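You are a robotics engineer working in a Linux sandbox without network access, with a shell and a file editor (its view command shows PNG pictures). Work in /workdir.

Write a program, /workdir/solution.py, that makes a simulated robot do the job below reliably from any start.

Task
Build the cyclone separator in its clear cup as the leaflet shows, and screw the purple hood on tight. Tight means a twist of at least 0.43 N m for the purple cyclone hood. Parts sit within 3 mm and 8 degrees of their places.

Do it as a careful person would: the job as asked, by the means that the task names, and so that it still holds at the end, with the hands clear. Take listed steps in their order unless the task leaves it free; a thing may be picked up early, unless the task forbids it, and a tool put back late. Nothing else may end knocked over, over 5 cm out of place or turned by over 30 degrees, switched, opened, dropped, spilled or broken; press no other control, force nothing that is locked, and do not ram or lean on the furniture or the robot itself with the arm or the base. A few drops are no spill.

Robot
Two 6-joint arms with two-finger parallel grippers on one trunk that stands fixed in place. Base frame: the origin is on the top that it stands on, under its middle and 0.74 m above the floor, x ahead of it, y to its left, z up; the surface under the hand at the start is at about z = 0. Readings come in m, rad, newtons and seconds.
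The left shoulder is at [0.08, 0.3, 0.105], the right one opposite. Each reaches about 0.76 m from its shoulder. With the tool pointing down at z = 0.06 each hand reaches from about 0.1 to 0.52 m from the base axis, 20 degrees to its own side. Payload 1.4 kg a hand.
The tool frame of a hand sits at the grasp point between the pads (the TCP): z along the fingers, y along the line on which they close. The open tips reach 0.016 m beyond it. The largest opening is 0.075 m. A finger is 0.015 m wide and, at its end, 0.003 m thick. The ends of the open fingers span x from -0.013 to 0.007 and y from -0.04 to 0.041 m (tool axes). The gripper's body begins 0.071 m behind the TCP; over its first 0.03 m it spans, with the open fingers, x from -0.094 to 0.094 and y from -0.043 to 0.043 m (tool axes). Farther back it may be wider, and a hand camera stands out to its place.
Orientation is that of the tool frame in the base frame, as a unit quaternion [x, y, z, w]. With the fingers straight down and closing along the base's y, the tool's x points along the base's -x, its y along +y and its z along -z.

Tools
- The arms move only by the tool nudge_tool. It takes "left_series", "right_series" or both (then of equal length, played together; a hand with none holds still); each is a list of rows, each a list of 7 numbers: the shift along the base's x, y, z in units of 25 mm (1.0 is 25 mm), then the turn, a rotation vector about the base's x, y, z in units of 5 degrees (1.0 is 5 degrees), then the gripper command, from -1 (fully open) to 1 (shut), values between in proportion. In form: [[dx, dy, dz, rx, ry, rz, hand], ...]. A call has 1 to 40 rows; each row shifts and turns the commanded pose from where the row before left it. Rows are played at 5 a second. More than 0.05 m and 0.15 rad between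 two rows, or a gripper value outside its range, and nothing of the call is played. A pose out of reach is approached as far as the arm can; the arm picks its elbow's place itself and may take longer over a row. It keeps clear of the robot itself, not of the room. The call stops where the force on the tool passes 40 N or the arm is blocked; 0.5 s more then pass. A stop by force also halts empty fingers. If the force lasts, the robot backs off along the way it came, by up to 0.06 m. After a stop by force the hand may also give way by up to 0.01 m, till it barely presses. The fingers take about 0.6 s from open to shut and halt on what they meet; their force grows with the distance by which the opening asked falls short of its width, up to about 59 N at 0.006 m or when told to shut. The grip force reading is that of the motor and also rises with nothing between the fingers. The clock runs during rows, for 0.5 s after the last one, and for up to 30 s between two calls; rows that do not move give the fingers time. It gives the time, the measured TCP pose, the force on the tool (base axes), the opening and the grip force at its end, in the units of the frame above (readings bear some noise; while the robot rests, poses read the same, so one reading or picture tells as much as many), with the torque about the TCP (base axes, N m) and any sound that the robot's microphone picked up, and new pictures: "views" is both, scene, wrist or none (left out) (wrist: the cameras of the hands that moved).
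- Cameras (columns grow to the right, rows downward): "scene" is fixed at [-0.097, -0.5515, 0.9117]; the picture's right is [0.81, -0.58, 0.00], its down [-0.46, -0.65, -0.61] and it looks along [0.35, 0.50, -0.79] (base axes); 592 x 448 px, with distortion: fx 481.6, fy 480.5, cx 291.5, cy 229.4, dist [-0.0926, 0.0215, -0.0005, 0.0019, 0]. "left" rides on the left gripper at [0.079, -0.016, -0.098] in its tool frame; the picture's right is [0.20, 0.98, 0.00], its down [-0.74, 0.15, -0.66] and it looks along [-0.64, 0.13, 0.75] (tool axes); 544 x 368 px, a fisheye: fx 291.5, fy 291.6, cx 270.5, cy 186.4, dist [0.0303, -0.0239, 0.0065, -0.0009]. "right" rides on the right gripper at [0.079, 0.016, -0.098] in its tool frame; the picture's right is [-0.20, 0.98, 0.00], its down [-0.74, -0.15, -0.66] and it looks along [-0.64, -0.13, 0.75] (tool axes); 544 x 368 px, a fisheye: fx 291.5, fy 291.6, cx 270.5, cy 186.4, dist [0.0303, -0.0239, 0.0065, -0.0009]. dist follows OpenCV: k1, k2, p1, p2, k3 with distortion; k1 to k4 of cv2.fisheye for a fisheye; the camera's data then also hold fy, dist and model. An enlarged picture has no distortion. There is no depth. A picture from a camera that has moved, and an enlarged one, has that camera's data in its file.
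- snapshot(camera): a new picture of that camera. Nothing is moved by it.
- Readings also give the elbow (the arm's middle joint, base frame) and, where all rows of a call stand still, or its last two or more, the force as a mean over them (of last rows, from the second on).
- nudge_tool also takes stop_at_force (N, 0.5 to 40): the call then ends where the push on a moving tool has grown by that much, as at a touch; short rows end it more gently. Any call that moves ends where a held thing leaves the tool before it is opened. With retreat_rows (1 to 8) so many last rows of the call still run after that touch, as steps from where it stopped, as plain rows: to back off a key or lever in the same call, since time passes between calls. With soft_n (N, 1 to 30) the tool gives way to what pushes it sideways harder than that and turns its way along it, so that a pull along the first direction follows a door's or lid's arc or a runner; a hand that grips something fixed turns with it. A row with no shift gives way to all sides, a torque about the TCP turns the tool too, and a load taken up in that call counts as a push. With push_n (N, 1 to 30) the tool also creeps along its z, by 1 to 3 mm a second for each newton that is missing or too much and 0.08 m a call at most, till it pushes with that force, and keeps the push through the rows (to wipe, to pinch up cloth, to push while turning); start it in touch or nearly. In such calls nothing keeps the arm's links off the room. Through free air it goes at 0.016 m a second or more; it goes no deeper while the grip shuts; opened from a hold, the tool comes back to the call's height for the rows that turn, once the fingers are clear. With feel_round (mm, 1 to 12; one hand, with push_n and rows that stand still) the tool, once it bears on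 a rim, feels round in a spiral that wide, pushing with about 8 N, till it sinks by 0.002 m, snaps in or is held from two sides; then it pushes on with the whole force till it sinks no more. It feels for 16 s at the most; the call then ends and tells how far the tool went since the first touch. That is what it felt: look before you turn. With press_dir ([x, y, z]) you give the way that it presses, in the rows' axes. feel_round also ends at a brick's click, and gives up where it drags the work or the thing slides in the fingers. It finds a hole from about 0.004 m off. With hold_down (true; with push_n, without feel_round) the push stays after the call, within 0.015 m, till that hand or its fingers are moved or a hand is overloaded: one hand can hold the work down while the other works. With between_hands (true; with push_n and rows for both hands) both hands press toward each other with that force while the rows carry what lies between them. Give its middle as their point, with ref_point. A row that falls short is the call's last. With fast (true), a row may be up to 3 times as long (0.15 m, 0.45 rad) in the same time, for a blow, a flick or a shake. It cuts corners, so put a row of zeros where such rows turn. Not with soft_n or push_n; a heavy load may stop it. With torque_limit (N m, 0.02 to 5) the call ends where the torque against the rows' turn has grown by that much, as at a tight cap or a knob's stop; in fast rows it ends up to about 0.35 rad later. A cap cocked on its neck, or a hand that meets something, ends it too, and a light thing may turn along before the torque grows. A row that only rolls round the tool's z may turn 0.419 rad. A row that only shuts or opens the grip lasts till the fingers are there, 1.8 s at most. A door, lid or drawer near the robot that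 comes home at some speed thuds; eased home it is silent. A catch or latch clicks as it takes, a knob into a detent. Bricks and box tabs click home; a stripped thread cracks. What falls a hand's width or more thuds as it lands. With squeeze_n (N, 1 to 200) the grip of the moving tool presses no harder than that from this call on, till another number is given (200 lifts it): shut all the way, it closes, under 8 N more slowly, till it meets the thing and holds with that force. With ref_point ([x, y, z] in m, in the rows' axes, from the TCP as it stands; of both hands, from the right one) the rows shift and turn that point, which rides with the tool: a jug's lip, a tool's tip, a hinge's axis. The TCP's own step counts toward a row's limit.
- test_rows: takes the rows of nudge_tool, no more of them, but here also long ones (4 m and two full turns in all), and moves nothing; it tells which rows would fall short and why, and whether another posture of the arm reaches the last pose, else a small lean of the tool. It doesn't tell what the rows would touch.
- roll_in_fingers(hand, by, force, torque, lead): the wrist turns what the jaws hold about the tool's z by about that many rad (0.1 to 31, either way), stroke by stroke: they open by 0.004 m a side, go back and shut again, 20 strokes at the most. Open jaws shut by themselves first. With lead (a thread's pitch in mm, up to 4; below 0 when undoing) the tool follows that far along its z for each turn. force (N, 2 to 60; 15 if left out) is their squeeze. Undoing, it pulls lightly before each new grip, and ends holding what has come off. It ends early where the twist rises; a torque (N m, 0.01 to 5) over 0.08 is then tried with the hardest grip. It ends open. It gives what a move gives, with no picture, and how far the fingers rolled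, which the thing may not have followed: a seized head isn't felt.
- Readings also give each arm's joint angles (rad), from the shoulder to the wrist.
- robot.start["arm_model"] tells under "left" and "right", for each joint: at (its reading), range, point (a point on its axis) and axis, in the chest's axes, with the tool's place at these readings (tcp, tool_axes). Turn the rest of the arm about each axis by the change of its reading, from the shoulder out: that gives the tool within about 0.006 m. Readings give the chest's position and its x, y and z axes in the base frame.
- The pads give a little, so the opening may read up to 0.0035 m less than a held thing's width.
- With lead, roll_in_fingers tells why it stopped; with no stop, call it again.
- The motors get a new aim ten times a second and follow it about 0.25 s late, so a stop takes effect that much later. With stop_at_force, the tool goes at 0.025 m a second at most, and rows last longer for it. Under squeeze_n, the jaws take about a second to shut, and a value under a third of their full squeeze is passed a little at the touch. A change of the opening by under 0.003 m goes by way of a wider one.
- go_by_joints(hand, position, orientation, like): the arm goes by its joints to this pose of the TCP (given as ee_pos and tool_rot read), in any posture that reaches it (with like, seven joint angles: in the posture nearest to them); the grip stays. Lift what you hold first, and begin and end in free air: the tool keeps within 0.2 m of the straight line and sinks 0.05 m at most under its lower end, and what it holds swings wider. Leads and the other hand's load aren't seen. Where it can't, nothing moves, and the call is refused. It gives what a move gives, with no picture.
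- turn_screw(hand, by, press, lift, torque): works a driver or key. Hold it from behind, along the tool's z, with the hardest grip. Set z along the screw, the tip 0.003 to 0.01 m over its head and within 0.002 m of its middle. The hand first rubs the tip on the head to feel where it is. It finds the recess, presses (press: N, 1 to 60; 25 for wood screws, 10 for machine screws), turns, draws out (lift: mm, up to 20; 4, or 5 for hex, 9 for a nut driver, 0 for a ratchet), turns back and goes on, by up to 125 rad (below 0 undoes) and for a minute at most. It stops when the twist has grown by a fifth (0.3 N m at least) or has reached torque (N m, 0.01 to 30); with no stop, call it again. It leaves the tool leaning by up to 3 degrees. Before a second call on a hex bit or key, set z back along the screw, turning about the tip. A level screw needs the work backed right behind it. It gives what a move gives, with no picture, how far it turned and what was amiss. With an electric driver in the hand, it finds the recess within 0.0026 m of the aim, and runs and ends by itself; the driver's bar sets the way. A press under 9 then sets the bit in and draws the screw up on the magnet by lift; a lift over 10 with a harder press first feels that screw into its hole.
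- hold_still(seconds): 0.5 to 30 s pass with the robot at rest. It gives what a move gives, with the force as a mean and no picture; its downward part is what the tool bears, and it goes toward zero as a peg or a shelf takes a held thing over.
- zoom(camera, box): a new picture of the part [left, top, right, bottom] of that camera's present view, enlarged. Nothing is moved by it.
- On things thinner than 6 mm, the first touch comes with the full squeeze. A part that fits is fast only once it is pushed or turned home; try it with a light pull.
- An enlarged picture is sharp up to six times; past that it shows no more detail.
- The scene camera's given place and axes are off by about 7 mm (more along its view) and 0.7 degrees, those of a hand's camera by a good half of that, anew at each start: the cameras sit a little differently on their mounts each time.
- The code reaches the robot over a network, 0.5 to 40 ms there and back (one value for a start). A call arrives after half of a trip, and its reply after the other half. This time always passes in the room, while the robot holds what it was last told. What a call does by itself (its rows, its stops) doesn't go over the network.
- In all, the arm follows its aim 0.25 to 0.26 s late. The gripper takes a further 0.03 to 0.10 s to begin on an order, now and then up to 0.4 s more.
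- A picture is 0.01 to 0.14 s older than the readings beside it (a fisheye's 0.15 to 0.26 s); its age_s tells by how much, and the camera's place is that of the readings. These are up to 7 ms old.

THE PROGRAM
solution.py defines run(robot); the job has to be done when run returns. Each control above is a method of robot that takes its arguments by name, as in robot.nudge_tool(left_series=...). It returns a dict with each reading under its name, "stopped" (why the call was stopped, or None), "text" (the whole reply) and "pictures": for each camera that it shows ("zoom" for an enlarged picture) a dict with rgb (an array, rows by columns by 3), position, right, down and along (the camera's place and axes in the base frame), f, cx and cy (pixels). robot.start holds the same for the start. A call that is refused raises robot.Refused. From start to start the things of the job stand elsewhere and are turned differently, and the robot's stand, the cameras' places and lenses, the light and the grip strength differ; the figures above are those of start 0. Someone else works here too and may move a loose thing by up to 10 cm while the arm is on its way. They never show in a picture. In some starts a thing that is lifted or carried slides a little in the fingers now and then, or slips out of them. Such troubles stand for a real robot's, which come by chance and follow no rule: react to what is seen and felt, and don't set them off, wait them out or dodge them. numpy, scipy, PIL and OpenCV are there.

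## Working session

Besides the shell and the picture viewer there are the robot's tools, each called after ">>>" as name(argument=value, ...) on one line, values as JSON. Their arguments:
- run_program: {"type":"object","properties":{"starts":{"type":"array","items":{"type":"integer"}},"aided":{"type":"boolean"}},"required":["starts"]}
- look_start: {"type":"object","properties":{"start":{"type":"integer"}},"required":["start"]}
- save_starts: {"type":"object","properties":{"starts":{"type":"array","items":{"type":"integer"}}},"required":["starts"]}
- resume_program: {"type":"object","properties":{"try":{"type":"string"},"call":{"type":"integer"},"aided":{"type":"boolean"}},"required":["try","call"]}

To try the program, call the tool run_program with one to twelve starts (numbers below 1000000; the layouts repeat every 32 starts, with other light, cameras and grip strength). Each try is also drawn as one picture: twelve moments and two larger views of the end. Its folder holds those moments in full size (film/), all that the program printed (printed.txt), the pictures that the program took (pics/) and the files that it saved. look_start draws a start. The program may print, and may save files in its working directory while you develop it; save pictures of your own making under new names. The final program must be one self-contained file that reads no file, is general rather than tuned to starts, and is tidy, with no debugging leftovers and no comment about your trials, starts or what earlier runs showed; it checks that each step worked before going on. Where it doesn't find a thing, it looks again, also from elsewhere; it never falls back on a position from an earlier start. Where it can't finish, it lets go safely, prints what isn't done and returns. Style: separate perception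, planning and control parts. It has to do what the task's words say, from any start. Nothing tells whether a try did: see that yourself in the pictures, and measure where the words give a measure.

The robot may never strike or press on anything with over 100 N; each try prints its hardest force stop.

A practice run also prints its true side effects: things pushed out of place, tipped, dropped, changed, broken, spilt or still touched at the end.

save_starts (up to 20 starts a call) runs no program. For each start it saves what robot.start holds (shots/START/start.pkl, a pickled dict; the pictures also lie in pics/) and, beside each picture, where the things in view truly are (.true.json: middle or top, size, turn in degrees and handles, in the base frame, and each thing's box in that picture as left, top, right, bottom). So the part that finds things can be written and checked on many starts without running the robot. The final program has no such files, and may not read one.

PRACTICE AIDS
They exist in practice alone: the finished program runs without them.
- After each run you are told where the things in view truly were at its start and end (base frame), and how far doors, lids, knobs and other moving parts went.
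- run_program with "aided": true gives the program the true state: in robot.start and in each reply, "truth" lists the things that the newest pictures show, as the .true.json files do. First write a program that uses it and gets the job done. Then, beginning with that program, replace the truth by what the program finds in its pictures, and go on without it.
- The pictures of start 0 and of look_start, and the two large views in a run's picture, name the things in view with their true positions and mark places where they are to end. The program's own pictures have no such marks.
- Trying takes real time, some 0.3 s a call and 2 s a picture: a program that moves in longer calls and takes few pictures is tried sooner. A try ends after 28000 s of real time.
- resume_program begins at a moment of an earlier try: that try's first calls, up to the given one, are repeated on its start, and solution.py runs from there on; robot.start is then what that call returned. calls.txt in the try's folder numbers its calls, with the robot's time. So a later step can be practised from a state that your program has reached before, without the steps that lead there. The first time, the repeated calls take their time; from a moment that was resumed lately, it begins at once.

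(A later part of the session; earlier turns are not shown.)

```bash
cd /workdir; cat src/a_geometry.py src/b_shapes.py
```

```text
"""Builds the cyclone separator in its cup and screws the hood on.

The file has five parts: geometry (poses, kinematics, the parts' shapes),
perception (finding things in pictures, calibrating the arms), planning
(grasps and collision-free paths), control (moves, grips, screwing) and the
job that ties them together. Units are metres and radians; poses are 4x4
matrices in the base frame, and most helpers also take stacks of them.
"""
import itertools
from dataclasses import dataclass, field, replace
from functools import cached_property

import cv2
import numpy as np
from scipy.optimize import linear_sum_assignment
from scipy.spatial.transform import Rotation

MM = 0.001
DEG = np.pi / 180


class Trouble(Exception):
    """A step did not work; it may be tried again."""


class OutOfReach(Trouble):
    """The arm cannot take a posture, so the step has to be tried in another way."""


# =============================================================================
# Geometry: poses
# =============================================================================

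def shift(x=0.0, y=0.0, z=0.0):
    x, y, z = np.broadcast_arrays(x, y, z)
    pose = np.zeros(x.shape + (4, 4)) + np.eye(4)
    pose[..., 0, 3], pose[..., 1, 3], pose[..., 2, 3] = x, y, z
    return pose


def turn(axis, angle):
    i, j = (axis + 1) % 3, (axis + 2) % 3
    pose = np.zeros(np.shape(angle) + (4, 4)) + np.eye(4)
    pose[..., i, i] = pose[..., j, j] = np.cos(angle)
    pose[..., j, i] = np.sin(angle)
    pose[..., i, j] = -np.sin(angle)
    return pose


def rx(angle):
    return turn(0, angle)


def ry(angle):
    return turn(1, angle)


def rz(angle):
    return turn(2, angle)


inv = np.linalg.inv
norm = np.linalg.norm


def place(pose):
    return pose[..., :3, 3]


def apply(pose, points):
    """The points (n x 3) carried by each pose."""
    return points @ pose[..., :3, :3].swapaxes(-1, -2) + pose[..., None, :3, 3]


def frame(axes, origin):
    """The pose with these three axes (made square) and this origin."""
    u, _, vt = np.linalg.svd(np.array(axes, float).T)
    pose = shift(*origin)
    pose[:3, :3] = u @ vt
    return pose


def twist(step, centre):
    """Shift by step[:3] and turn by the rotation vector step[3:] about centre."""
    step = np.asarray(step, float)
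    rotation = Rotation.from_rotvec(step[..., 3:].reshape(-1, 3)).as_matrix()
    pose = np.zeros(step.shape[:-1] + (4, 4)) + np.eye(4)
    pose[..., :3, :3] = rotation.reshape(step.shape[:-1] + (3, 3))
    pose[..., :3, 3] = centre + step[..., :3] - pose[..., :3, :3] @ centre
    return pose


def gap(to, start):
    """The shift and rotation vector that lead from one pose to another."""
    rotation = to[..., :3, :3] @ start[..., :3, :3].swapaxes(-1, -2)
    vector = Rotation.from_matrix(rotation.reshape(-1, 3, 3)).as_rotvec()
    return np.concatenate([place(to) - place(start),
                           vector.reshape(rotation.shape[:-1])], -1)


def line(start, end, count=8):
    """Poses evenly spaced on the straight way, both ends included."""
    steps = np.linspace(0, 1, count)[:, None] * gap(end, start)
    return twist(steps, place(start)) @ start


def tilt(pose):
    return np.arccos(np.clip(pose[..., 2, 2], -1, 1))


def heading(pose):
    return np.arctan2(pose[1, 0] - pose[0, 1], pose[0, 0] + pose[1, 1])


def levelled(pose, height=0.0):
    return shift(*place(pose)[:2], height) @ rz(heading(pose))


def wrap(angle, period=2 * np.pi):
    return (angle + period / 2) % period - period / 2


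def grid(*axes):
    """All combinations of the values, as one flat array for each axis."""
    return [values.ravel() for values in np.meshgrid(*axes, indexing="ij")]


def span(limit, step):
    count = round(limit / step)
    return np.arange(-count, count + 1) * step


# =============================================================================
# Geometry: the arms
# =============================================================================

SIDE = {"left": 1.0, "right": -1.0}
BASE = np.array([0.06, 0.30, 0.105])
SHOULDER, UPPER_ARM, FOREARM, WRIST, CRANK = 0.02, 0.264, 0.2523, 0.074, 0.2402
FLANGE_TO_TCP = shift(0.044, 0, 0.1663)
JOINT_LOW = np.array([-2.58, -1.535, 0.035, -1.5359, 0.035, -2.059])
JOINT_HIGH = np.array([3.019, 2.059, 3.054, 1.5359, 3.1067, 2.059])
SAG = np.array([(0, 0.4, 0, 0, 0, 0), (0, 0.25, 0.2, 0, 0, 0), (0, 0.07, 0.07, 0.65, 0, 0)]) * DEG
FULL_OPENING = 0.075
DOWN = np.diag([-1.0, 1.0, -1.0, 1.0])


def pointing(yaw, pitch, roll=0.0):
    """The tool facing along yaw, its fingers pitched outward from straight down."""
    return rz(yaw) @ ry(-pitch) @ rx(roll) @ DOWN


def link_poses(side, joints):
    """Poses of the upper arm, the forearm, the wrist link and the tool."""
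    q = np.moveaxis(joints, -1, 0)
    upper = shift(*BASE * (1, side, 1)) @ rz(-side * q[0]) @ shift(SHOULDER) @ ry(q[1])
    fore = upper @ shift(z=UPPER_ARM) @ ry(q[2] - CRANK)
    wrist = fore @ shift(z=FOREARM) @ ry(q[3] + CRANK)
    flange = wrist @ shift(z=WRIST) @ rx(-side * (q[4] - np.pi / 2)) @ rz(-side * q[5])
    return upper, fore, wrist, flange @ FLANGE_TO_TCP


def forward(side, joints):
    return link_poses(side, joints)[3]


def backward(side, tool):
    """The joint angles for tool poses; NaN where they are too far away."""
    x, y, z = np.moveaxis(place(tool @ inv(FLANGE_TO_TCP)) - BASE * (1, side, 1), -1, 0)
    azimuth = np.arctan2(y, x)
    local = rz(-azimuth) @ tool
    sway = -np.arcsin(np.clip(local[..., 1, 2], -1, 1))
    slope = np.arctan2(local[..., 0, 2], local[..., 2, 2]) % (2 * np.pi)
    rest = rx(-sway) @ ry(-slope) @ local
    roll = np.arctan2(rest[..., 1, 0], rest[..., 0, 0])
    out = np.hypot(x, y) - SHOULDER - WRIST * np.sin(slope)
    up = z - WRIST * np.cos(slope)
    cosine = (out ** 2 + up ** 2 - UPPER_ARM ** 2 - FOREARM ** 2) / (2 * UPPER_ARM * FOREARM)
    bend = np.arccos(np.where(np.abs(cosine) < 1, cosine, np.nan))
    lean = np.arctan2(out, up) - np.arctan2(FOREARM * np.sin(bend),
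                                            UPPER_ARM + FOREARM * np.cos(bend))
    return np.stack([-side * azimuth, lean, bend + CRANK, slope - lean - bend - CRANK,
                     np.pi / 2 - side * sway, -side * roll], -1)


def joint_room(joints):
    """The least distance to a joint limit; negative where there is no solution."""
    room = np.minimum(joints - JOINT_LOW, JOINT_HIGH - joints).min(-1)
    return np.nan_to_num(room, nan=-1.0)


def sag(joints):
    """How far the three lifting joints give under the arm's own weight."""
    levers = np.sin(np.cumsum(joints[..., 1:4], -1) - (0, CRANK, 0))
    return levers @ SAG


class ArmModel:
    """Where the tool and the hand camera truly are for given joint readings.

    The 18 errors are six joint offsets, a twist of the arm's base and a twist
    of the camera on its mount.
    """

    def __init__(self, side, mount, errors=np.zeros(18)):
        self.side, self.nominal_mount, self.errors = side, mount, errors
        self.foot = BASE * (1, side, 0)
        self.base = twist(errors[6:12], self.foot)
        self.mount = twist(errors[12:], place(mount)) @ mount

    def changed(self, step):
        return ArmModel(self.side, self.nominal_mount, self.errors + step)

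    def links(self, joints):
        true = joints + self.errors[:6] + sag(joints)
        return [self.base @ pose for pose in link_poses(self.side, true)]

    def tool(self, joints):
        return self.links(joints)[3]

    def camera(self, joints):
        return self.tool(joints) @ self.mount

    def solve(self, tool):
        joints = backward(self.side, inv(self.base) @ tool) - self.errors[:6]
        return joints - sag(joints)


# =============================================================================
# Geometry: the things (sizes in millimetres, z up from each thing's foot)
# =============================================================================

SMOOTH = 0


def circle(radius, count, z=0.0):
    angle = np.arange(count) * 2 * np.pi / count
    return np.c_[radius * np.cos(angle), radius * np.sin(angle), np.full(count, z)]


def dabs(*rings):
    """Points on level circles (r, z) that show a thing's colour from any side."""
    return np.vstack([circle(r, 8, z) for r, z in rings]) * MM


def six(radius, size, z):
    return [(x, y, z, size) for x, y, _ in circle(radius, 6)]


def box_edges(box):
    corners = list(itertools.product(*box))
    return [(a, b) for a, b in itertools.combinations(corners, 2)
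            if np.count_nonzero(np.subtract(a, b)) == 1 and b[2] == box[2][1]]


def outside(*beyond):
    """Distance to a block, from how far a point lies beyond each pair of its faces."""
    return (np.sqrt(sum(np.maximum(b, 0) ** 2 for b in beyond))
            + np.minimum(np.max(beyond, 0), 0))


class Shape:
    """A turned profile and boxes, with the edges that a camera sees on them.

    profile: (r, z) points up the outside and down the inside; a third value
    marks one without a visible crease. holes, rings: level circles (x, y, z, r),
    those of holes going right through. For collision checks only: bands (inner r,
    outer r, low z, high z) that enclose the profile, and blocks (further boxes).
    """

    def __init__(self, profile=(), holes=(), rings=(), boxes=(), lines=(), bands=(), blocks=()):
        def metres(values, *shape):
            return np.array(values, float).reshape(-1, *shape) * MM

        creases = [(0, 0, p[1], p[0]) for p in profile if p[0] and len(p) == 2]
        self.profile = metres([p[:2] for p in profile], 2)
        self.holes = metres(holes, 4)
        self.rings = metres([*rings, *holes, *creases], 4)
        self.bends = [self.profile[i - 1:i + 2] for i in range(1, len(profile) - 1)
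                      if len(profile[i]) == 3]
        self.boxes = metres(boxes, 3, 2)
        self.lines = metres([*lines, *(e for box in boxes for e in box_edges(box))], 2, 3)
        self.bands = metres(bands, 4)
        self.blocks = metres([*boxes, *blocks], 3, 2)
        self.hull = np.vstack(
            [circle(r * part, int(r * part / 0.002) + 1, z) for _, r, low, high in self.bands
             for part, z in ((1, low), (0.7, low), (0.35, low), (1, high))]
            + [list(itertools.product(*box)) for box in self.blocks])
        self.middle = (self.hull.min(0) + self.hull.max(0)) / 2
        self.size = norm(self.hull - self.middle, axis=1).max()
        self.radius = self.bands[:, 1].max(initial=0)

    def distance(self, points):
        x, y, z = points.T
        r = np.hypot(x, y)
        return np.min(
            [outside(np.maximum(r - outer, inner - r if inner else -1),
                     np.maximum(low - z, z - high)) for inner, outer, low, high in self.bands]
            + [outside(*np.maximum(box[:, 0] - points, points - box[:, 1]).T)
               for box in self.blocks], 0)

    def outline(self, eye):
        """The straight sides of the profile as seen from the eye."""
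        sides = []
        for (r0, z0), (r1, z1) in zip(self.profile, self.profile[1:]):
            if z1 - z0 > 0.0035:
                cosine = (r0 + (r1 - r0) * (eye[2] - z0) / (z1 - z0)) / (norm(eye[:2]) + 1e-9)
                if abs(cosine) < 0.95:
                    for angle in np.arctan2(eye[1], eye[0]) + np.arccos(cosine) * np.r_[1, -1]:
                        c, s = np.cos(angle), np.sin(angle)
                        sides.append(np.array([[r0 * c, r0 * s, z0], [r1 * c, r1 * s, z1]]))
        return sides

    def edges(self, eye, step):
        """Points along all edges, and the edges' directions there."""
        points, directions = [], []
        for x, y, z, r in self.rings:
            unit = circle(1, max(10, int(2 * np.pi * r / step)))
            points.append(unit * r + (x, y, z))
            directions.append(np.cross((0, 0, 1), unit))
        for bend in self.bends:
            (r, z), (dr, dz) = bend[1], np.diff(bend, axis=0).T
            unit = circle(1, max(10, int(2 * np.pi * r / step)))
            facing = np.outer(unit @ eye - r, dz) - (eye[2] - z) * dr
            unit = unit[facing.prod(1) < 0]
            points.append(unit * r + (0, 0, z))
            directions.append(np.cross((0, 0, 1), unit))
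        for a, b in [*self.lines, *self.outline(eye)]:
            count = max(1, int(norm(b - a) / step))
            points.append(a + (b - a) * (np.arange(count)[:, None] + 0.5) / count)
            directions.append(np.tile((b - a) / norm(b - a), (count, 1)))
        return np.vstack(points), np.vstack(directions)

    def hides(self, points, eye):
        """Which points this shape hides from the eye."""
        rays = eye - points
        far = norm(rays, axis=1)
        rays = rays / far[:, None]
        rays[np.abs(rays) < 1e-9] = 1e-9
        hidden = np.zeros(len(points), bool)
        skin = 0.05 * MM

        def between(t):
            return (t > 0.4 * MM) & (t < far)

        for (r0, z0), (r1, z1) in zip(self.profile, self.profile[1:]):
            if z0 == z1:
                t = (z0 - points[:, 2]) / rays[:, 2]
                hit = points[:, :2] + t[:, None] * rays[:, :2]
                r = norm(hit, axis=1)
                solid = (norm(hit[:, None] - self.holes[:, :2], axis=2) > self.holes[:, 3]).all(1)
                hidden |= between(t) & solid & ((r - r0) * (r - r1) <= 0)
                continue
            slope = (r1 - r0) / (z1 - z0)
            r = r0 + slope * (points[:, 2] - z0) - skin * np.sign(z1 - z0)
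            a = (rays[:, :2] ** 2).sum(1) - (slope * rays[:, 2]) ** 2
            b = (points[:, :2] * rays[:, :2]).sum(1) - r * slope * rays[:, 2]
            square = b * b - a * ((points[:, :2] ** 2).sum(1) - r * r)
            for root in np.sqrt(np.maximum(square, 0)) * np.c_[[1, -1]]:
                t = (root - b) / a
                z = points[:, 2] + t * rays[:, 2]
                hidden |= (square > 0) & between(t) & ((z - z0) * (z - z1) <= 0)
        for box in self.boxes:
            t = (box.T[:, None] + skin * np.r_[1, -1][:, None, None] - points) / rays
            enter, leave = t.min(0).max(1), t.max(0).min(1)
            hidden |= (leave > np.maximum(enter, 0.4 * MM)) & (enter < far)
        return hidden


@dataclass(frozen=True, eq=False)
class Kind:
    """A kind of thing; for a part also how it is gripped and where it goes (mm)."""
    name: str
    shape: Shape
    colour: str = ""
    dabs: np.ndarray = None
    period: float = 0.0     # the turn after which it looks the same; 0 if round
    tips: float = 0.0       # height of the fingertips on it
    width: float = 0.0      # what the fingers read when they hold it
    slack: float = 3.5      # by how much that reading may differ
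    aside: float = 0.0      # distance of a pinched wall from its axis
    squeeze: float = 200.0  # newtons
    seat: float = 0.0       # height of its foot when it is built in
    entry: float = 0.0      # height of its foot when it first has to fit closely
    clear: float = 0.0      # height of its foot for passing over the assembly
    floats: bool = False    # whether it has more than a millimetre of play in its seat
    lying: tuple = ()       # tilt (degrees) and height of its foot when on its side


TUBE = Kind(
    "grey dust tube",
    Shape([(20.1, 0, SMOOTH), (25.5, 0), (25.5, 43.2), (23, 43.2, SMOOTH), (23, 65.7),
           (22, 67, SMOOTH), (20.1, 67), (20.1, 0, SMOOTH)], bands=[(0, 25.5, 0, 67)]),
    "grey", dabs((17, 14), (17, 32), (17, 52)),
    tips=49, width=47.5, slack=6, seat=14, entry=34, clear=104, lying=(90, 25.5))
SKIRT = Kind(
    "orange dust skirt",
    Shape([(50, 0), (50, 3), (27, 15.5), (27, 28), (23.6, 28), (23.6, 13), (50, 0, SMOOTH)],
          bands=[(0, 50, 0, 6), (0, 44, 6, 13), (0, 30, 13, 28)]),
    "orange", dabs((44, 6), (34, 12)),
    tips=18, width=52.7, seat=45, entry=89, clear=104)
SHROUD = Kind(
    "mesh shroud",
    Shape([(46, 0), (48.6, 0), (48.6, 24, SMOOTH), (55.2, 24), (57, 30, SMOOTH), (60.5, 30),
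           (60.5, 32), (56, 32, SMOOTH), (56, 50), (54.4, 50), (53, 33.2, SMOOTH), (46, 33.2),
           (46, 0, SMOOTH)], bands=[(46, 49, 0, 24), (46, 60.5, 24, 33), (53, 56, 33, 50)]),
    "black", dabs((48, 14), (56, 30), (55, 42)),
    tips=37, width=3, slack=2.1, aside=54.5, seat=59, entry=89, clear=104)
DECK = Kind(
    "white cone deck",
    Shape([(0, 0), (52, 0), (52, 6), (7.9, 6), (7.9, 19.4), (0, 19.4)], holes=six(35, 10, 6),
          rings=six(35, 10, 0), bands=[(0, 52, 0, 6), (0, 8, 6, 20)]),
    "white", dabs((48, 6), (18, 6)),
    period=60 * DEG, tips=9, width=14.5, seat=92, entry=109, clear=124, floats=True)
CONE = Kind(
    "yellow cyclone cone",
    Shape([(0, 0), (4.4, 0), (9.5, 24, SMOOTH), (9.5, 30, SMOOTH), (12, 30), (12, 54), (9.1, 54),
           (9.1, 27, SMOOTH), (0, 27)], bands=[(0, 9.5, 0, 30), (0, 12, 30, 54)]),
    "yellow", dabs((3, 16), (6, 31), (6, 44)),
    tips=42, width=22.3, squeeze=15, seat=68, entry=98, clear=138, lying=(76, 4.3))
DISC = Kind(
    "blue vortex disc",
    Shape([(0, 9), (50, 9), (50, 12.3), (10.9, 12.3), (10.9, 32.5), (8.4, 36), (0, 36)],
          holes=six(35.2, 3.9, 12.5), bands=[(0, 50, 0, 13), (0, 11, 13, 36)]),
    "blue", dabs((44, 13), (22, 13)),
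    period=60 * DEG, tips=19, width=20.4, seat=113, entry=122, clear=138, floats=True)
CARTRIDGE = Kind(
    "small pleated cartridge",
    Shape([(11.5, 0, SMOOTH), (27, 0), (27, 3.7), (27, 26.6), (27, 30), (12.6, 30),
           (11.5, 29, SMOOTH), (11.5, 0, SMOOTH)], bands=[(0, 27, 0, 30)]),
    "charcoal", dabs((20, 8), (20, 26)),
    tips=12, width=52.9, seat=126, entry=149, clear=164, lying=(90, 27))
HOOD = Kind(
    "purple cyclone hood",
    Shape([(0, 0), (65, 0), (65, 12.2), (65, 51, SMOOTH), (63, 55.3, SMOOTH), (34.2, 81.8, SMOOTH),
           (20.4, 81.8), (20.4, 106), (15.8, 106), (15.8, 81.8, SMOOTH), (0, 81.8)],
          bands=[(0, 65, 0, 58), (0, 58, 58, 70), (0, 45, 70, 82), (0, 21, 82, 106)]),
    "purple", dabs((52, 25), (48, 55)),
    tips=85, width=40.1, seat=85.5, entry=109, clear=174)
BUILD_ORDER = [TUBE, SKIRT, SHROUD, DECK] + 6 * [CONE] + [DISC, CARTRIDGE, HOOD]
HOLE_CIRCLE = 35 * MM
THREAD_LEAD = 4.3 * MM / (2 * np.pi)

JIG = Kind(
    "jig with the clear cup",
    Shape([(0, 10.2), (61, 10.2), (61, 21.2), (0, 21.2)],
          rings=[(x, y, 9.7, 3.9) for x in (-68, 92) for y in (-68, 68)]
          + [(0, 0, 89, 61), (0, 0, 89.6, 58)],
          boxes=[((-78, 102), (-78, 78), (0, 8.6))] + [(x, y, (8.6, 25)) for x, y in (
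              ((-73.5, -61.8), (-13.8, 13.8)), ((-13.8, 13.8), (61.8, 73.5)),
              ((-13.8, 13.8), (-73.5, -61.8)), ((61.5, 90), (9.8, 21.4)),
              ((61.5, 90), (-21.4, -9.8)))],
          bands=[(58, 61, 9, 89), (0, 58, 9, 21)],
          blocks=[((61, 93), (-9, 9), (9, 80)), ((93, 102), (-13, 13), (9, 25))]),
    "wood", np.c_[tuple(grid((-66, -45, 45, 66), (-66, -52, 52, 66), [9]))] * MM, period=2 * np.pi)
STAND_HOLES = [(x, y, 40, 10) for x in (-25, 25) for y in (-50, 0, 50)]
STAND = Kind("cone stand", Shape(rings=STAND_HOLES, boxes=[((-50, 50), (-75, 75), (0, 40))]),
             "wood", dabs((42, 15), (42, 38), (8, 40)), period=np.pi)
MAST = Kind("camera mast", Shape(bands=[(0, 52, 0, 45), (0, 35, 45, 90), (0, 15, 90, 200)]))
MAST_COVERS = [np.array(balls) * MM for balls in (
    [(0, 0, 25, 52)], [(0, 0, 60, 28), (-160, 0, 540, 28)], [(-110, 0, 650, 95)])]
ARM_FOOT = Kind("foot of an arm", Shape(blocks=[((-38, 38), (-100, 100), (0, 20))],
                                        bands=[(0, 48, 0, 140)]))
LEAFLET_ZONE = Kind("zone of the leaflet, behind the jig", Shape(
    blocks=[((247 + z * 0.566, 460), (-212, 212), (z, z + 22)) for z in range(0, 265, 22)]))
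NEIGHBOUR_ZONES = Kind("neighbouring workplaces, beside the jig", Shape(
    blocks=[(x, sorted((side * y, side * 1200)), (0, top)) for side in (-1, 1)
            for x, y, top in (((-200, 500), 465, 65), ((170, 500), 620, 280))]))

FINGER_ROWS = [(12.5, 2.5, (2, -6)), (6, 3, (1.5, -6, -14)), (-2, 3.5, (1, -10, -23)),
               (-13, 4.5, (0, -12, -24, -36)), (-28, 8, (-3, -22, -41, -60)),
               (-48, 13, (-10, -33, -56, -79))]
FINGER_EDGES = [((4.8, 40.8, 13.7), (4.3, 45.7, -12.3)), ((4.3, 45.7, -12.3), (3.2, 62.1, -48.9)),
                ((4.7, 37.7, 14.1), (-6.5, 37.1, 12.0)), ((-6.5, 37.1, 12.0), (-56.9, 41.4, -27.2))]
OPEN_FINGERS = Kind("open fingers", Shape(
    lines=np.vstack([FINGER_EDGES, np.multiply(FINGER_EDGES, (1, -1, 1))]),
    blocks=[((-57, 5), (-62, 62), (-49, 15))]))
PAD = np.array([-2, 0, 10]) * MM


def finger_balls(opening):
    """Balls (x, y, z, r) in the tool frame that fill the two fingers."""
    return np.array([(x, side * (opening / MM / 2 + r), z, r) for side in (-1, 1)
                     for z, r, places in FINGER_ROWS for x in places]) * MM


def hand_balls(side):
    """Balls in the tool frame that fill the gripper's body (12) and its camera (3)."""
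    rails = [(x, y, -76, 18) for x in (-12, -44, -78) for y in (-42, 0, 42)]
    motor = [(-44, 0, z, 36) for z in (-110, -140, -170)]
    camera = [(15, -8 * side, -120, 16), (50, -12 * side, -120, 16), (87, -18 * side, -107, 27)]
    return np.array(rails + motor + camera) * MM


def along_z(radius, start, end, x=0.0):
    return np.array([(x, 0, z, radius) for z in np.linspace(start, end, 7)]) * MM


LINK_BALLS = [along_z(40, 45, 264), along_z(42, 0, 252, -12),
              np.array([(0, 0, 0, 42), (0, 0, 40, 40), (0, 0, 74, 40), (-48, 0, 74, 36)]) * MM]


def moved_balls(pose, balls):
    centres = apply(pose, balls[:, :3])
    return np.concatenate([centres, np.broadcast_to(balls[:, 3:], centres[..., :1].shape)], -1)


def arm_balls(model, joints):
    """Balls in the base frame that fill a whole arm, but for its fingers."""
    parts = zip(model.links(joints), LINK_BALLS + [hand_balls(model.side)])
    return np.concatenate([moved_balls(pose, balls) for pose, balls in parts], -2)


def arm_covers(model, joints, opening, margin):
    """Groups of balls whose hulls cover an arm in a picture; the last is its camera."""
    *links, tool = model.links(joints)
    groups = [moved_balls(pose, balls) for pose, balls in zip(links, LINK_BALLS)]
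    groups.append(moved_balls(model.base @ shift(*model.foot), along_z(48, 20, 100)))
    for finger in np.split(finger_balls(opening), 2):
        groups += [moved_balls(tool, part) for part in (finger[:12], finger[8:])]
    groups += np.split(moved_balls(tool, hand_balls(model.side)), [12])
    return [balls + (0, 0, 0, margin) for balls in groups]


@dataclass(eq=False)
class Thing:
    kind: Kind
    pose: np.ndarray
    fixed: bool = False

    @property
    def middle(self):
        return apply(self.pose, self.kind.shape.middle[None])[0]

    @property
    def hull(self):
        return apply(self.pose, self.kind.shape.hull)

    def distance(self, points):
        return self.kind.shape.distance(apply(inv(self.pose), points))

    def at(self, pose):
        return Thing(self.kind, pose, self.fixed)
```

```bash
cd /workdir; cat src/c1_views.py
```

```text
# =============================================================================
# Perception: pictures
# =============================================================================

# Log red/green, log blue/green and log brightness against the table: means, then spreads.
COLOURS = {
    "table": ((0, 0, 0), (0.04, 0.04, 0.45)),
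    "grey": ((0.11, -0.05, -0.4), (0.05, 0.06, 0.6)),
    "black": ((0.11, -0.04, -1.2), (0.08, 0.08, 0.45)),
    "charcoal": ((0.16, -0.06, -0.65), (0.06, 0.06, 0.35)),
    "white": ((0.19, -0.13, 0.5), (0.07, 0.07, 0.25)),
    "wood": ((0.39, -0.46, -0.05), (0.08, 0.1, 0.4)),
    "yellow": ((0.4, -1.25, -0.4), (0.12, 0.3, 0.7)),
    "orange": ((0.87, -0.8, -0.3), (0.18, 0.3, 0.5)),
    "blue": ((-0.33, 0.41, -0.35), (0.13, 0.13, 0.4)),
    "purple": ((0.53, 0.57, -0.6), (0.17, 0.2, 0.5)),
}


def tints(rgb):
    red, green, blue = np.moveaxis(np.log(rgb + 6), -1, 0)
    return np.stack([red - green, blue - green, (red + green + blue) / 3], -1)


class Lens:
    """Maps points in a camera's own frame to pixels."""

    def __init__(self, picture):
        self.height, self.width = picture["rgb"].shape[:2]
        self.focal = np.array([picture["f"], picture.get("fy", picture["f"])])
        self.centre = np.array([picture["cx"], picture["cy"]])
        self.model, self.dist = picture.get("model"), picture.get("dist")

    def pixels(self, points):
        flat, depth = points[..., :2], points[..., 2:]
        if self.model == "fisheye":
            r = norm(flat, axis=-1, keepdims=True) + 1e-12
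            angle = np.minimum(np.arctan2(r, depth), 1.6)
            flat = flat / r * angle * np.polyval([*self.dist[::-1], 1], angle ** 2)
        else:
            flat = flat / np.maximum(depth, 1e-4)
            if self.model:
                k1, k2, p1, p2, k3 = self.dist
                x, y = flat[..., :1], flat[..., 1:]
                r2 = x * x + y * y
                flat = (flat * (np.polyval([k3, k2, k1, 1], r2) + 2 * p1 * y + 2 * p2 * x)
                        + r2 * (p2, p1))
        return flat * self.focal + self.centre

    def inside(self, pixels, border=3):
        return ((pixels > border) & (pixels < np.subtract((self.width, self.height), border + 1))
                ).all(-1)

    def box_round(self, points, least):
        """A square box inside the picture that holds as many of the points as it can."""
        size = np.array([self.width, self.height])
        pixels = np.clip(self.pixels(points), 0, size)
        low, high = pixels.min(0), pixels.max(0)
        half = np.clip((high - low).max() / 2 + 4, least / 2, size.min() / 2)
        middle = np.clip((low + high) / 2, half, size - half)
        return [int(value) for value in (*(middle - half), *(middle + half))]


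def reported_pose(picture):
    return frame([picture["right"], picture["down"], picture["along"]], picture["position"])


class View:
    """A picture, its camera's pose, and which of its pixels the robot covers."""

    def __init__(self, picture, pose, covers):
        self.picture, self.lens, self.pose = picture, Lens(picture), pose
        self.covered = np.zeros(picture["rgb"].shape[:2], np.uint8)
        self.table_tint, self.likenesses, self.edges = None, {}, {}
        for balls in covers:
            self.cover(balls)

    def cover(self, balls):
        centres = apply(inv(self.pose), balls[:, :3])
        ahead = centres[:, 2] > balls[:, 3] + 0.01
        if ahead.any():
            sphere = np.vstack([circle(1.08, 8), circle(0.75, 4, 0.75), circle(0.75, 4, -0.75)])
            outline = self.lens.pixels(centres[ahead, None] + balls[ahead, 3:, None] * sphere)
            hull = cv2.convexHull(np.clip(outline, -9000, 9000).reshape(-1, 2).astype(np.int32))
            cv2.fillConvexPoly(self.covered, hull, 1)
            cv2.polylines(self.covered, [hull], True, 1, 5)

    def project(self, points):
        return self.lens.pixels((points - place(self.pose)) @ self.pose[:3, :3])

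    def scale(self, point):
        """Pixels to the metre at that point."""
        return self.lens.focal[0] / norm(point - place(self.pose), axis=-1)

    def index(self, pixels):
        rounded = np.clip(pixels + 0.5, 0, (self.lens.width - 1, self.lens.height - 1)).astype(int)
        return rounded[..., 1], rounded[..., 0]

    def shows(self, points):
        pixels = self.project(points)
        return self.lens.inside(pixels) & (self.covered[self.index(pixels)] == 0)

    def unhidden(self, points, things):
        """Which of the points (n x 3) are in view with none of the things before them."""
        seen, eye = self.shows(points), place(self.pose)
        rays = points - eye
        for thing in things:
            shape, middle = thing.kind.shape, thing.middle - eye
            along = np.clip(rays @ middle / (rays * rays).sum(1), 0, 1)
            near = seen & (norm(rays * along[:, None] - middle, axis=1) < shape.size)
            if near.any():
                local = apply(inv(thing.pose), np.vstack([eye, points[near]]))
                seen[near] = ~shape.hides(local[1:], local[0])
        return seen

    @cached_property
    def smooth(self):
        return cv2.GaussianBlur(self.picture["rgb"].astype(np.float32), (0, 0), 0.7)

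    def measure_table(self, points):
        """The table's tint, taken as that of the bluer among these points; None if few show."""
        points = points[self.shows(points)]
        if len(points) < 100:
            return None
        found = tints(self.smooth[self.index(self.project(points))])
        low, high = np.percentile(found[:, 0], (10, 35))
        return np.median(found[(found[:, 0] >= low) & (found[:, 0] <= high)], 0)

    def likeness(self, colour, points):
        """How much the picture has that colour at the points, and which of them it shows."""
        if colour not in self.likenesses:
            seen = tints(self.smooth[::2, ::2]) - self.table_tint
            like, table = (np.exp(-0.5 * (((seen - mean) / spread) ** 2).sum(-1))
                           for mean, spread in (COLOURS[colour], COLOURS["table"]))
            self.likenesses[colour] = (like / (like + table + 0.04)).astype(np.float16)
        pixels = self.project(points)
        rows, columns = self.index(pixels)
        shown = self.lens.inside(pixels) & (self.covered[rows, columns] == 0)
        return self.likenesses[colour][rows // 2, columns // 2] * shown, shown

    def coarseness(self, point):
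        """By how much the picture is shrunk for a first search round that point."""
        return int(np.clip(round(self.scale(point) / 1300), 2, 6))

    def edge_maps(self, shrink):
        """For twelve directions, how much of an edge lies near each pixel of the shrunk picture."""
        if shrink not in self.edges:
            image = cv2.GaussianBlur(self.smooth, (0, 0), 0.4 * shrink)
            dx, dy = (cv2.Sobel(image, cv2.CV_32F, i, 1 - i) * shrink / 8 for i in (1, 0))
            xx, xy, yy, level = (
                cv2.resize(values.sum(2), None, None, 1 / shrink, 1 / shrink, cv2.INTER_AREA)
                for values in (dx * dx, dx * dy, dy * dy, image / 3))
            strength = (xx + yy) / (level + 40) ** 2
            strength /= strength + 0.08 ** 2
            angle = np.arctan2(2 * xy, xx - yy) / 2
            maps = []
            for direction in np.arange(12, dtype=np.float32) * np.pi / 12:
                near = cv2.GaussianBlur(strength * np.cos(angle - direction) ** 12, (0, 0), 0.9)
                maps.append(1.5 * (near - 0.7 * cv2.blur(near, (15, 15))))
            self.edges[shrink] = np.array(maps, np.float16)
        return self.edges[shrink]

    def edge_score(self, pixels, normals, shrink):
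        """How well each set of pixels lies on edges that run across the normals."""
        direction = np.round(np.arctan2(normals[:, 1], normals[:, 0]) / (np.pi / 12)).astype(int)
        rows, columns = self.index(pixels)
        usable = self.lens.inside(pixels) & (self.covered[rows, columns] == 0)
        maps = self.edge_maps(shrink)
        values = maps[direction % 12, np.minimum(rows // shrink, maps.shape[1] - 1),
                      np.minimum(columns // shrink, maps.shape[2] - 1)]
        return (values * usable).sum(-1, dtype=float)

    def edges_across(self, pixels, normals, width):
        """Offsets along each normal of the four strongest edges, and their strengths."""
        offsets = np.arange(-width - 2, width + 3.0)
        spots = pixels[:, None] + normals[:, None] * offsets[:, None]
        sideways = normals[:, None, ::-1] * (1.2, -1.2)
        colours = sum(cv2.remap(self.smooth, (spots + k * sideways).astype(np.float32), None,
                                cv2.INTER_CUBIC, borderMode=cv2.BORDER_REPLICATE)
                      for k in (-1, 0, 1)) / 3
        slope = norm(colours[:, 2:] - colours[:, :-2], axis=2)
        before, here, after = slope[:, :-2], slope[:, 1:-1], slope[:, 2:]
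        exact = offsets[2:-2] + (before - after) / 2 / np.minimum(before - 2 * here + after, -1e-6)
        contrast = here / (colours[:, 2:-2].mean(2) + 40)
        peak = (here > before) & (here >= after) & (contrast > 0.025)
        strength = peak * contrast ** 2 / (contrast ** 2 + 0.08 ** 2)
        best = np.argsort(-strength, axis=1)[:, :4]
        return np.take_along_axis(exact, best, 1), np.take_along_axis(strength, best, 1)


# =============================================================================
# Perception: laying the shapes' edges on those in the pictures
# =============================================================================

class Outline:
    """The edge points of some things that one view should show."""

    def __init__(self, view, things, others):
        points, directions = [], []
        for thing in things:
            eye = place(inv(thing.pose) @ view.pose)
            step = min(5 / view.scale(thing.middle), thing.kind.shape.size / 6)
            local, along = thing.kind.shape.edges(eye, max(step, thing.kind.shape.size / 40))
            points.append(apply(thing.pose, local))
            directions.append(along @ thing.pose[:3, :3].T)
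        points, directions = np.vstack(points), np.vstack(directions)
        seen = view.unhidden(points, [*things, *others])
        self.view, self.points = view, points[seen]
        self.pixels = view.project(self.points)
        tangents = view.project(self.points + 1e-4 * directions[seen]) - self.pixels
        self.normals = tangents[:, ::-1] * (-1, 1) / (norm(tangents, axis=1, keepdims=True) + 1e-12)

    def search(self, width):
        self.offsets, self.strengths = self.view.edges_across(self.pixels, self.normals, width)

    def compare(self, motion, centre, spread):
        """For each moved point: its distance to an edge, a weight, and a Jacobian row."""
        points = apply(motion, self.points)
        moved = ((self.view.project(points + 1e-5 * np.eye(4, 3, -1)[:, None]) - self.pixels)
                 * self.normals).sum(-1)
        misses = self.offsets - moved[0][:, None]
        weights = self.strengths * np.exp(-0.5 * (misses / spread) ** 2)
        total = weights.sum(1) + 1e-12
        sure = np.minimum(1, 1.5 * (weights * self.strengths).sum(1) / total)
        slopes = (moved[1:] - moved[0]).T / 1e-5
        return ((weights * misses).sum(1) / total, sure * total / (total + 0.15),
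                np.c_[slopes, np.cross(points - centre, slopes)])


@dataclass
class Fit:
    pose: np.ndarray            # where the first of the things turned out to be
    motion: np.ndarray          # what moves them all there
    support: float = 0.0        # the share of their edges that was found
    count: int = 0              # how many edge points were in view
    information: np.ndarray = field(default_factory=lambda: np.zeros((6, 6)))

    @property
    def worth(self):
        return self.support * self.count / (self.count + 20)


def outlines(views, things, others, motion):
    moved = [thing.at(motion @ thing.pose) for thing in things]
    found = (Outline(view, moved, others) for view in views)
    return [outline for outline in found if len(outline.points) >= 8]


def refine(views, things, others, centre, doubt, motion):
    """Improves a motion of the things; doubt is the covariance of a twist round centre."""
    trust, anchor, first = inv(doubt), shift(*centre), things[0]
    shrink = max(view.coarseness(first.middle) for view in views)
    spin = np.r_[0, 0, 0, (motion @ first.pose)[:3, 2]]
    no_spin = np.outer(spin, spin) * (0 if first.kind.period else 1e10)     # for round things
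    for width in sorted({3 * shrink, 6, 3}, reverse=True):
        seen, start = outlines(views, things, others, motion), motion
        if not seen:
            return Fit(first.pose, np.eye(4))
        for outline in seen:
            outline.search(width)
        for spread in np.geomspace(width / 2, max(width / 5, 0.7), 4):
            pivot = place(motion @ anchor)
            rows = [outline.compare(motion @ inv(start), pivot, spread) for outline in seen]
            misses, weights, jacobian = map(np.concatenate, zip(*rows))
            weighted = jacobian.T * weights / spread ** 2 / max(1, weights.sum() / 60)
            information = weighted @ jacobian
            pull = weighted @ misses - trust @ gap(motion @ anchor, anchor)
            motion = twist(np.linalg.solve(information + trust + no_spin, pull), pivot) @ motion
    pose = motion @ first.pose
    if not first.kind.period:
        pose = pose @ rz(-heading(inv(first.pose) @ pose))
    return Fit(pose, motion, weights.mean(), len(weights), information)


def promising(views, things, others, motions, count):
    """The few distinct motions that put most edges of the things on edges in the views."""
    seen = outlines(views, things, others, np.eye(4))
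    if not seen:
        return
    scores, total = np.zeros(len(motions)), sum(len(outline.points) for outline in seen)
    for outline in seen:
        view, step = outline.view, 1 + total * len(motions) // 800000
        shrink = view.coarseness(things[0].middle)
        pixels = view.project(apply(motions, outline.points[::step]))
        scores += step * view.edge_score(pixels, outline.normals[::step], shrink) / (total + 20)
    probe = view.project(apply(motions, outline.points[::len(outline.points) // 8]))
    for _ in range(count):
        best = scores.argmax()
        if np.isfinite(scores[best]):
            yield scores[best], motions[best]
        scores[norm(probe - probe[best], axis=2).max(1) < 3 * shrink] = -np.inf


def align(views, options, others, doubt, trials, centre=None, tries=2, kept=0):
    """Finds which option (a list of things) matches the views best, and how it must move.

    The trials are twists to start from; they and the doubt are about the centre,
    or about the middle of an option's first thing.
    """
    starts = []
    for things in options:
        pivot = things[0].middle if centre is None else centre
        starts += [(score, things, pivot, motion) for score, motion
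                   in promising(views, things, others, twist(trials, pivot), tries)]
    starts.sort(key=lambda start: -start[0])
    best = Fit(options[0][0].pose, np.eye(4))
    for _, things, pivot, motion in starts[:kept or tries]:
        fit = refine(views, things, others, pivot, doubt, motion)
        if fit.worth > 0.7 * best.worth:
            again = refine(views, things, others, pivot, doubt, fit.motion)
            best = max(best, fit, again, key=lambda fit: fit.worth)
    return best


def doubts(*sigmas, axes=np.eye(4)):
    """The covariance of a twist from six spreads (mm, degrees) along the given axes."""
    root = np.kron(np.eye(2), axes[:3, :3]) * np.array(sigmas) * np.repeat([MM, DEG], 3)
    return root @ root.T


def trial_twists(x=(0,), y=(0,), z=(0,), about_x=(0,), about_y=(0,), about_z=(0,), axes=np.eye(4)):
    """All combinations of shifts (mm) and turns (degrees) along the given axes."""
    steps = np.c_[tuple(grid(x, y, z, about_x, about_y, about_z))] * np.repeat([MM, DEG], 3)
    return (steps.reshape(-1, 3) @ axes[:3, :3].T).reshape(-1, 6)
```

```bash
cd /workdir; cat src/c2_finding.py
```

```text
# =============================================================================
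# Perception: finding and measuring things
# =============================================================================

SURE = 0.55     # the edge support from which a fit is believed
SCENE_CAMERA_DOUBT = doubts(15, 15, 15, 0.8, 0.8, 0.8)
HAND_CAMERA_DOUBT = doubts(30, 30, 30, 6, 6, 6)


def table_points(centre, half_x, half_y, step):
    x, y = grid(centre[0] + span(half_x, step), centre[1] + span(half_y, step))
    return np.c_[x, y, np.zeros(len(x))]


def colour_share(views, thing, others):
    """How much of its colour the views show on the thing, and how much of it they show."""
    points = apply(thing.pose, thing.kind.dabs)
    like, shown = 0.0, 0.0
    for view in views:
        seen = view.unhidden(points, others)
        like += (view.likeness(thing.kind.colour, points)[0] * seen).mean(dtype=float)
        shown += seen.mean()
    return like / (shown + 0.2), shown


def colour_peaks(views, visible, kind, places, points):
    """The places round which the points have the kind's colour, best first.

    For each view, visible tells which of the places it is to be asked about.
    """
    like, shown = np.zeros((2, len(places)))
    for view, near in zip(views, visible):
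        values, seen = view.likeness(kind.colour, places[near, None] + points)
        like[near] += values.mean(1, dtype=float)
        shown[near] += seen.mean(1)
    share = like / (shown + 0.2)
    while len(share) and share.max() > 0.2:
        best = places[share.argmax()]
        yield best
        share[norm(places - best, axis=1) < max(0.35 * kind.shape.size, 0.018)] = 0


def peaks_on_table(views, kind, region, taken, lying):
    """Where in the region (centre, half sizes) a thing of the kind may stand or lie."""
    radius = kind.shape.radius
    places = table_points(*region, np.clip(kind.shape.size / 7, 0.005, 0.02))
    for thing in taken:
        places = places[thing.distance(places + (0, 0, 0.008)) > 0.6 * radius]
    visible = [view.lens.inside(view.project(places), -40) for view in views]
    return colour_peaks(views, visible, kind, places,
                        dabs((radius / MM / 2, radius / MM)) if lying else kind.dabs)


def perches(kind, centre, others):
    """Places near the centre where the middle of a fallen part may have come to rest."""
    step = np.clip(kind.shape.size / 5, 0.007, 0.012)
    places = np.vstack([table_points(centre, 0.14, 0.14, step) + (0, 0, z)
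                        for z in np.arange(0.01, 0.2, step)])
    away = np.min([places[:, 2], *(thing.distance(places) for thing in others)], 0)
    return places[(away > -0.004) & (away < 0.9 * kind.shape.size)]


def peaks_on_perches(views, kind, places, others):
    """The places that have a colour which none of the known things accounts for."""
    radius, middle = kind.shape.radius, kind.shape.middle
    alike, visible = [thing for thing in others if thing.kind is kind], []
    for view in views:
        rays = places - place(view.pose)
        beyond = places + 0.15 * rays / norm(rays, axis=1, keepdims=True)
        visible.append(view.unhidden(places + middle / 2, others) & view.unhidden(beyond, alike))
    points = 0.6 * radius * np.vstack([np.eye(3), -np.eye(3)]) if kind.lying else kind.dabs - middle
    return colour_peaks(views, visible, kind, places, points)


def resting_poses(kind, spot, lying):
    """The ways that a thing may rest on the table at the spot."""
    if lying:
        slope, foot = kind.lying
        middle = kind.shape.middle[2]
        return (shift(*spot) @ rz(np.arange(0, 360, 15) * DEG)
                @ shift(-middle * np.sin(slope * DEG), 0, foot * MM) @ ry(slope * DEG))
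    yaws = span(np.pi / 2 if kind is STAND else 30 * DEG, 15 * DEG) if kind.period else [0]
    return shift(*spot) @ rz(yaws)


def tumbled_poses(kind, middle):
    """The ways that a fallen part may be turned; flat ones are taken to keep their top up."""
    step, steepest = (15 * DEG, np.pi) if kind.lying else (9 * DEG, 45 * DEG)
    spins = span(22.5 * DEG, 20 * DEG) if kind.period else [0]
    turns = [rz(yaw) @ ry(slope) @ rz(spin - yaw)
             for slope in np.arange(0, steepest + DEG, step) for spin in spins
             for yaw in np.arange(0, 2 * np.pi, step / (np.sin(slope) + 1e-3))]
    return shift(*middle) @ np.array(turns) @ shift(*-kind.shape.middle)


def best_views(views, thing, others, count=3):
    """The views that show most of the thing, and largest."""
    points = apply(thing.pose, thing.kind.dabs)
    worth = [view.unhidden(points, others).mean() ** 2 * min(view.scale(thing.middle), 1500)
             for view in views]
    return [views[i] for i in np.argsort(worth)[::-1][:count] if worth[i] > 0.3 * max(worth)]


def credibility(view, kind, fit, others):
    """From 0 to 1, how well both the edges and the colour bear a fit out."""
    share = colour_share([view], Thing(kind, fit.pose), others)[0]
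    return fit.support * min(1, 0.4 + share) * fit.count / (fit.count + 6)


def fit_on_table(views, kind, spot, others, lying):
    """The resting pose near the spot that matches best, and how well (0 to 1)."""
    options = [[Thing(kind, pose)] for pose in resting_poses(kind, spot, lying)]
    reach = np.clip(kind.shape.size / MM * 0.3, 16 if lying else 12, 45)
    shifts = span(reach, max(2, reach / 10))
    turns = span(5, 2.5 if kind.shape.size > 0.08 else 5) if kind.period else (0,)
    best = (0.0, None)
    for view in best_views(views, options[0][0], others):
        fit = align([view], options, others, doubts(30, 30, 1, 0.3, 0.3, 15),
                    trial_twists(shifts, shifts, about_z=turns), tries=3)
        score = credibility(view, kind, fit, others)
        best = max(best, (score, fit.pose), key=lambda pair: pair[0])
        if not 0.3 < score < SURE + 0.1:
            break
    return best


def collide(a, b):
    """Whether two things overlap too much for both to be there."""
    return (a.distance(b.middle[None])[0] < 0.004 * (a.kind is b.kind) - 0.002
            or b.distance(a.middle[None])[0] < -0.002
            or min(a.distance(b.hull).min(), b.distance(a.hull).min()) < -0.009)


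def find(views, kind, count, region, others, least=SURE - 0.1):
    """Up to so many things of the kind on the table, none of them where the others are."""
    found, doubtful = [], []

    def accept(thing):
        if len(found) < count and not any(collide(thing, other) for other in others + found):
            found.append(thing)

    for lying in (False, True) if kind.lying else (False,):
        peaks = peaks_on_table(views, kind, region, others + found, lying)
        for spot in itertools.islice(peaks, 2 * count + (3 if lying else 10)):
            if len(found) == count:
                return found
            score, pose = fit_on_table(views, kind, spot, others + found, lying)
            if score > SURE + 0.1:
                accept(Thing(kind, pose))
            elif score > least:
                doubtful.append((score, Thing(kind, pose)))
    for _, thing in sorted(doubtful, key=lambda pair: -pair[0]):
        accept(thing)
    return found


def find_fallen(view, kind, middle, others):
    """The part near that place in a close view, however it is turned; None if there is none."""
    options = [[Thing(kind, pose)] for pose in tumbled_poses(kind, middle)]
    shifts = span(16, 2)
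    trials = trial_twists(shifts, shifts, span(15, 15), axes=view.pose)
    fit = align([view], options, others, doubts(15, 15, 15, 15, 15, 15), trials, tries=1, kept=10)
    thing = Thing(kind, fit.pose)
    free = not any(collide(thing, other) for other in others) and thing.hull[:, 2].min() > -0.008
    return thing if free and credibility(view, kind, fit, others) > SURE else None


def has_left(views, thing, others):
    """Whether the views show the thing's place, and the thing is not there."""
    share, shown = colour_share(views, thing, others)
    return shown > 0.6 and share < 0.2


def measure_loose(view, thing, others):
    """Where a loose part appears in a close view; a long one may be the other way round."""
    level = tilt(thing.pose) < 45 * DEG
    turns = span(9, 3) if thing.kind.period or not level else (0,)
    shifts = span(14, 1)
    poses = [thing.pose]
    if thing.kind.lying:
        poses.append(thing.pose @ twist((0, 0, 0, 0, np.pi, 0), thing.kind.shape.middle))
    fits = [align([view], [[thing.at(pose)]], others, doubts(15, 15, 3.5, 0.8, 0.8, 10),
                  trial_twists(shifts, shifts, span(6, 3), about_z=turns), tries=4)
            for pose in poses]
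    return max(fits, key=lambda fit: fit.support + 0.02 * (fit is fits[0])
               + 0.03 * (tilt(fit.pose) < 45 * DEG))


def measure_held(view, thing, others, tool):
    """Where a part in the fingers appears; it may have slid and swung between the pads."""
    options = [[thing.at(twist(np.r_[0, 0, 0, tool[:3, 1] * swing], place(tool)) @ thing.pose)]
               for swing in span(16, 8) * DEG]
    trials = trial_twists(span(8, 1), span(3, 1), span(9, 1.5), about_y=span(3, 3), axes=tool)
    near = align([view], [[thing]], others, doubts(3, 2, 3, 2, 3, 2, axes=tool), trials,
                 place(tool))
    if near.support > SURE + 0.1:
        return near
    far = align([view], options, others, doubts(8, 4, 8, 4, 6, 4, axes=tool), trials,
                place(tool), tries=4)
    return far if far.support > near.support + 0.04 else near


def measure_seated(views, thing, others):
    """Where a part in the assembly appears; it may sit high or askew."""
    turns = span(4, 4)
    trials = trial_twists(span(5, 1), span(5, 1), (-1.5, 0, 1.5, 3, 5, 7), turns, turns)
    return align(views, [[thing]], others, doubts(4, 4, 4, 3, 3, 4), trials, tries=3)


def measure_assembly(view, fixed, others):
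    """How far from its believed place the assembly appears in a hand camera's view."""
    shifts = span(6, 0.75)
    fit = align([view], [fixed], others, doubts(2, 2, 2, 0.35, 0.35, 0.35),
                trial_twists(shifts, shifts, span(3, 1.5), axes=view.pose), place(view.pose))
    return fit if fit.support > SURE - 0.1 and fit.count > 25 else Fit(fixed[0].pose, np.eye(4))


def measure_camera(view, jig, reach, doubt):
    """The true pose of a camera whose aim is within reach (degrees) of what is thought."""
    turns = span(reach, max(reach / 20, 0.05))
    trials = trial_twists(z=span(2 * reach, 2 * reach), about_x=turns, about_y=turns,
                          about_z=span(0.6 * reach, 0.2 * reach), axes=view.pose)
    fit = align([view], [[jig]], [], doubt, trials, place(view.pose), 3)
    return inv(fit.motion) @ view.pose, fit


def measure_tcp(views, mount):
    """Where the grasp point lies in a hand camera's frame, from views of the open fingers."""
    views = [View(view.picture, mount, []) for view in views]
    shifts = span(10, 1)
    fit = align(views, [[Thing(OPEN_FINGERS, np.eye(4))]], [], doubts(5, 5, 5, 0.5, 0.5, 0.5),
                trial_twists(shifts, shifts, span(10, 2)), place(mount))
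    return place(inv(mount) @ fit.motion) if fit.support > SURE else None


# =============================================================================
# Perception: calibrating an arm
# =============================================================================

ERROR_SPREAD = np.r_[np.array([0.8, 0.8, 0.8, 3.5, 2, 3]) * DEG, np.array([22, 22, 12]) * MM,
                     np.array([0.5, 0.5, 0.1]) * DEG, [4 * MM] * 3, [0.4 * DEG] * 3]
JOINT_NOISE = np.array([0.14, 0.06, 0.06, 0.1, 0.1, 0.15]) * DEG


def camera_slopes(model, joints):
    """How the camera's pose changes with each of the model's errors."""
    camera = model.camera(joints)
    return np.stack([gap(model.changed(step).camera(joints), camera) / 1e-5
                     for step in 1e-5 * np.eye(18)], -1)


def sighting_noise(slopes):
    loose = slopes[..., :6] * JOINT_NOISE
    return loose @ loose.swapaxes(-1, -2) + doubts(0.5, 0.5, 0.5, 0.1, 0.1, 0.1)


class Calibration:
    """Fits an arm's errors to the poses at which its camera was seen to be."""

    def __init__(self, model):
        self.model = model
        self.covariance = np.diag(ERROR_SPREAD ** 2)
        self.sightings = []
        self.tcp = None

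    @property
    def done(self):
        return len(self.sightings) >= 3

    def add(self, joints, camera, information):
        self.sightings.append((joints, camera, inv(information + inv(HAND_CAMERA_DOUBT))))
        self.solve()

    def solve(self):
        joints, cameras, covariances = map(np.array, zip(*self.sightings))
        for _ in range(5):
            slopes = camera_slopes(self.model, joints)
            misses = gap(cameras, self.model.camera(joints))
            trust = inv(covariances + sighting_noise(slopes))
            oddness = np.einsum("ni,nij,nj->n", misses, trust, misses)
            trust /= np.maximum(1, oddness / max(20, 3 * np.median(oddness)))[:, None, None] ** 2
            information = (np.einsum("nia,nij,njb->ab", slopes, trust, slopes)
                           + np.diag(ERROR_SPREAD ** -2))
            pull = (np.einsum("nia,nij,nj->a", slopes, trust, misses)
                    - self.model.errors / ERROR_SPREAD ** 2)
            if self.tcp is not None:
                now = place(inv(self.model.mount))
                slope = np.array([place(inv(self.model.changed(step).mount)) - now
                                  for step in 1e-5 * np.eye(18)]) / 1e-5
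                information += slope @ slope.T / (0.5 * MM) ** 2
                pull += slope @ (self.tcp - now) / (0.5 * MM) ** 2
            self.covariance = inv(information)
            self.model = self.model.changed(self.covariance @ pull)

    def doubt(self, joints):
        """The expected error of the camera's aim, in degrees."""
        slopes = camera_slopes(self.model, joints)
        spread = np.diag(slopes @ self.covariance @ slopes.T)
        return np.sqrt(spread[:3].sum() / 0.3 ** 2 + spread[3:].sum()) / DEG

    def gain(self, joints):
        """How much a sighting from each posture would tell."""
        slopes = camera_slopes(self.model, joints)
        expected = slopes @ self.covariance @ slopes.swapaxes(-1, -2)
        return np.linalg.slogdet(np.eye(6) + expected @ inv(sighting_noise(slopes)))[1]
```

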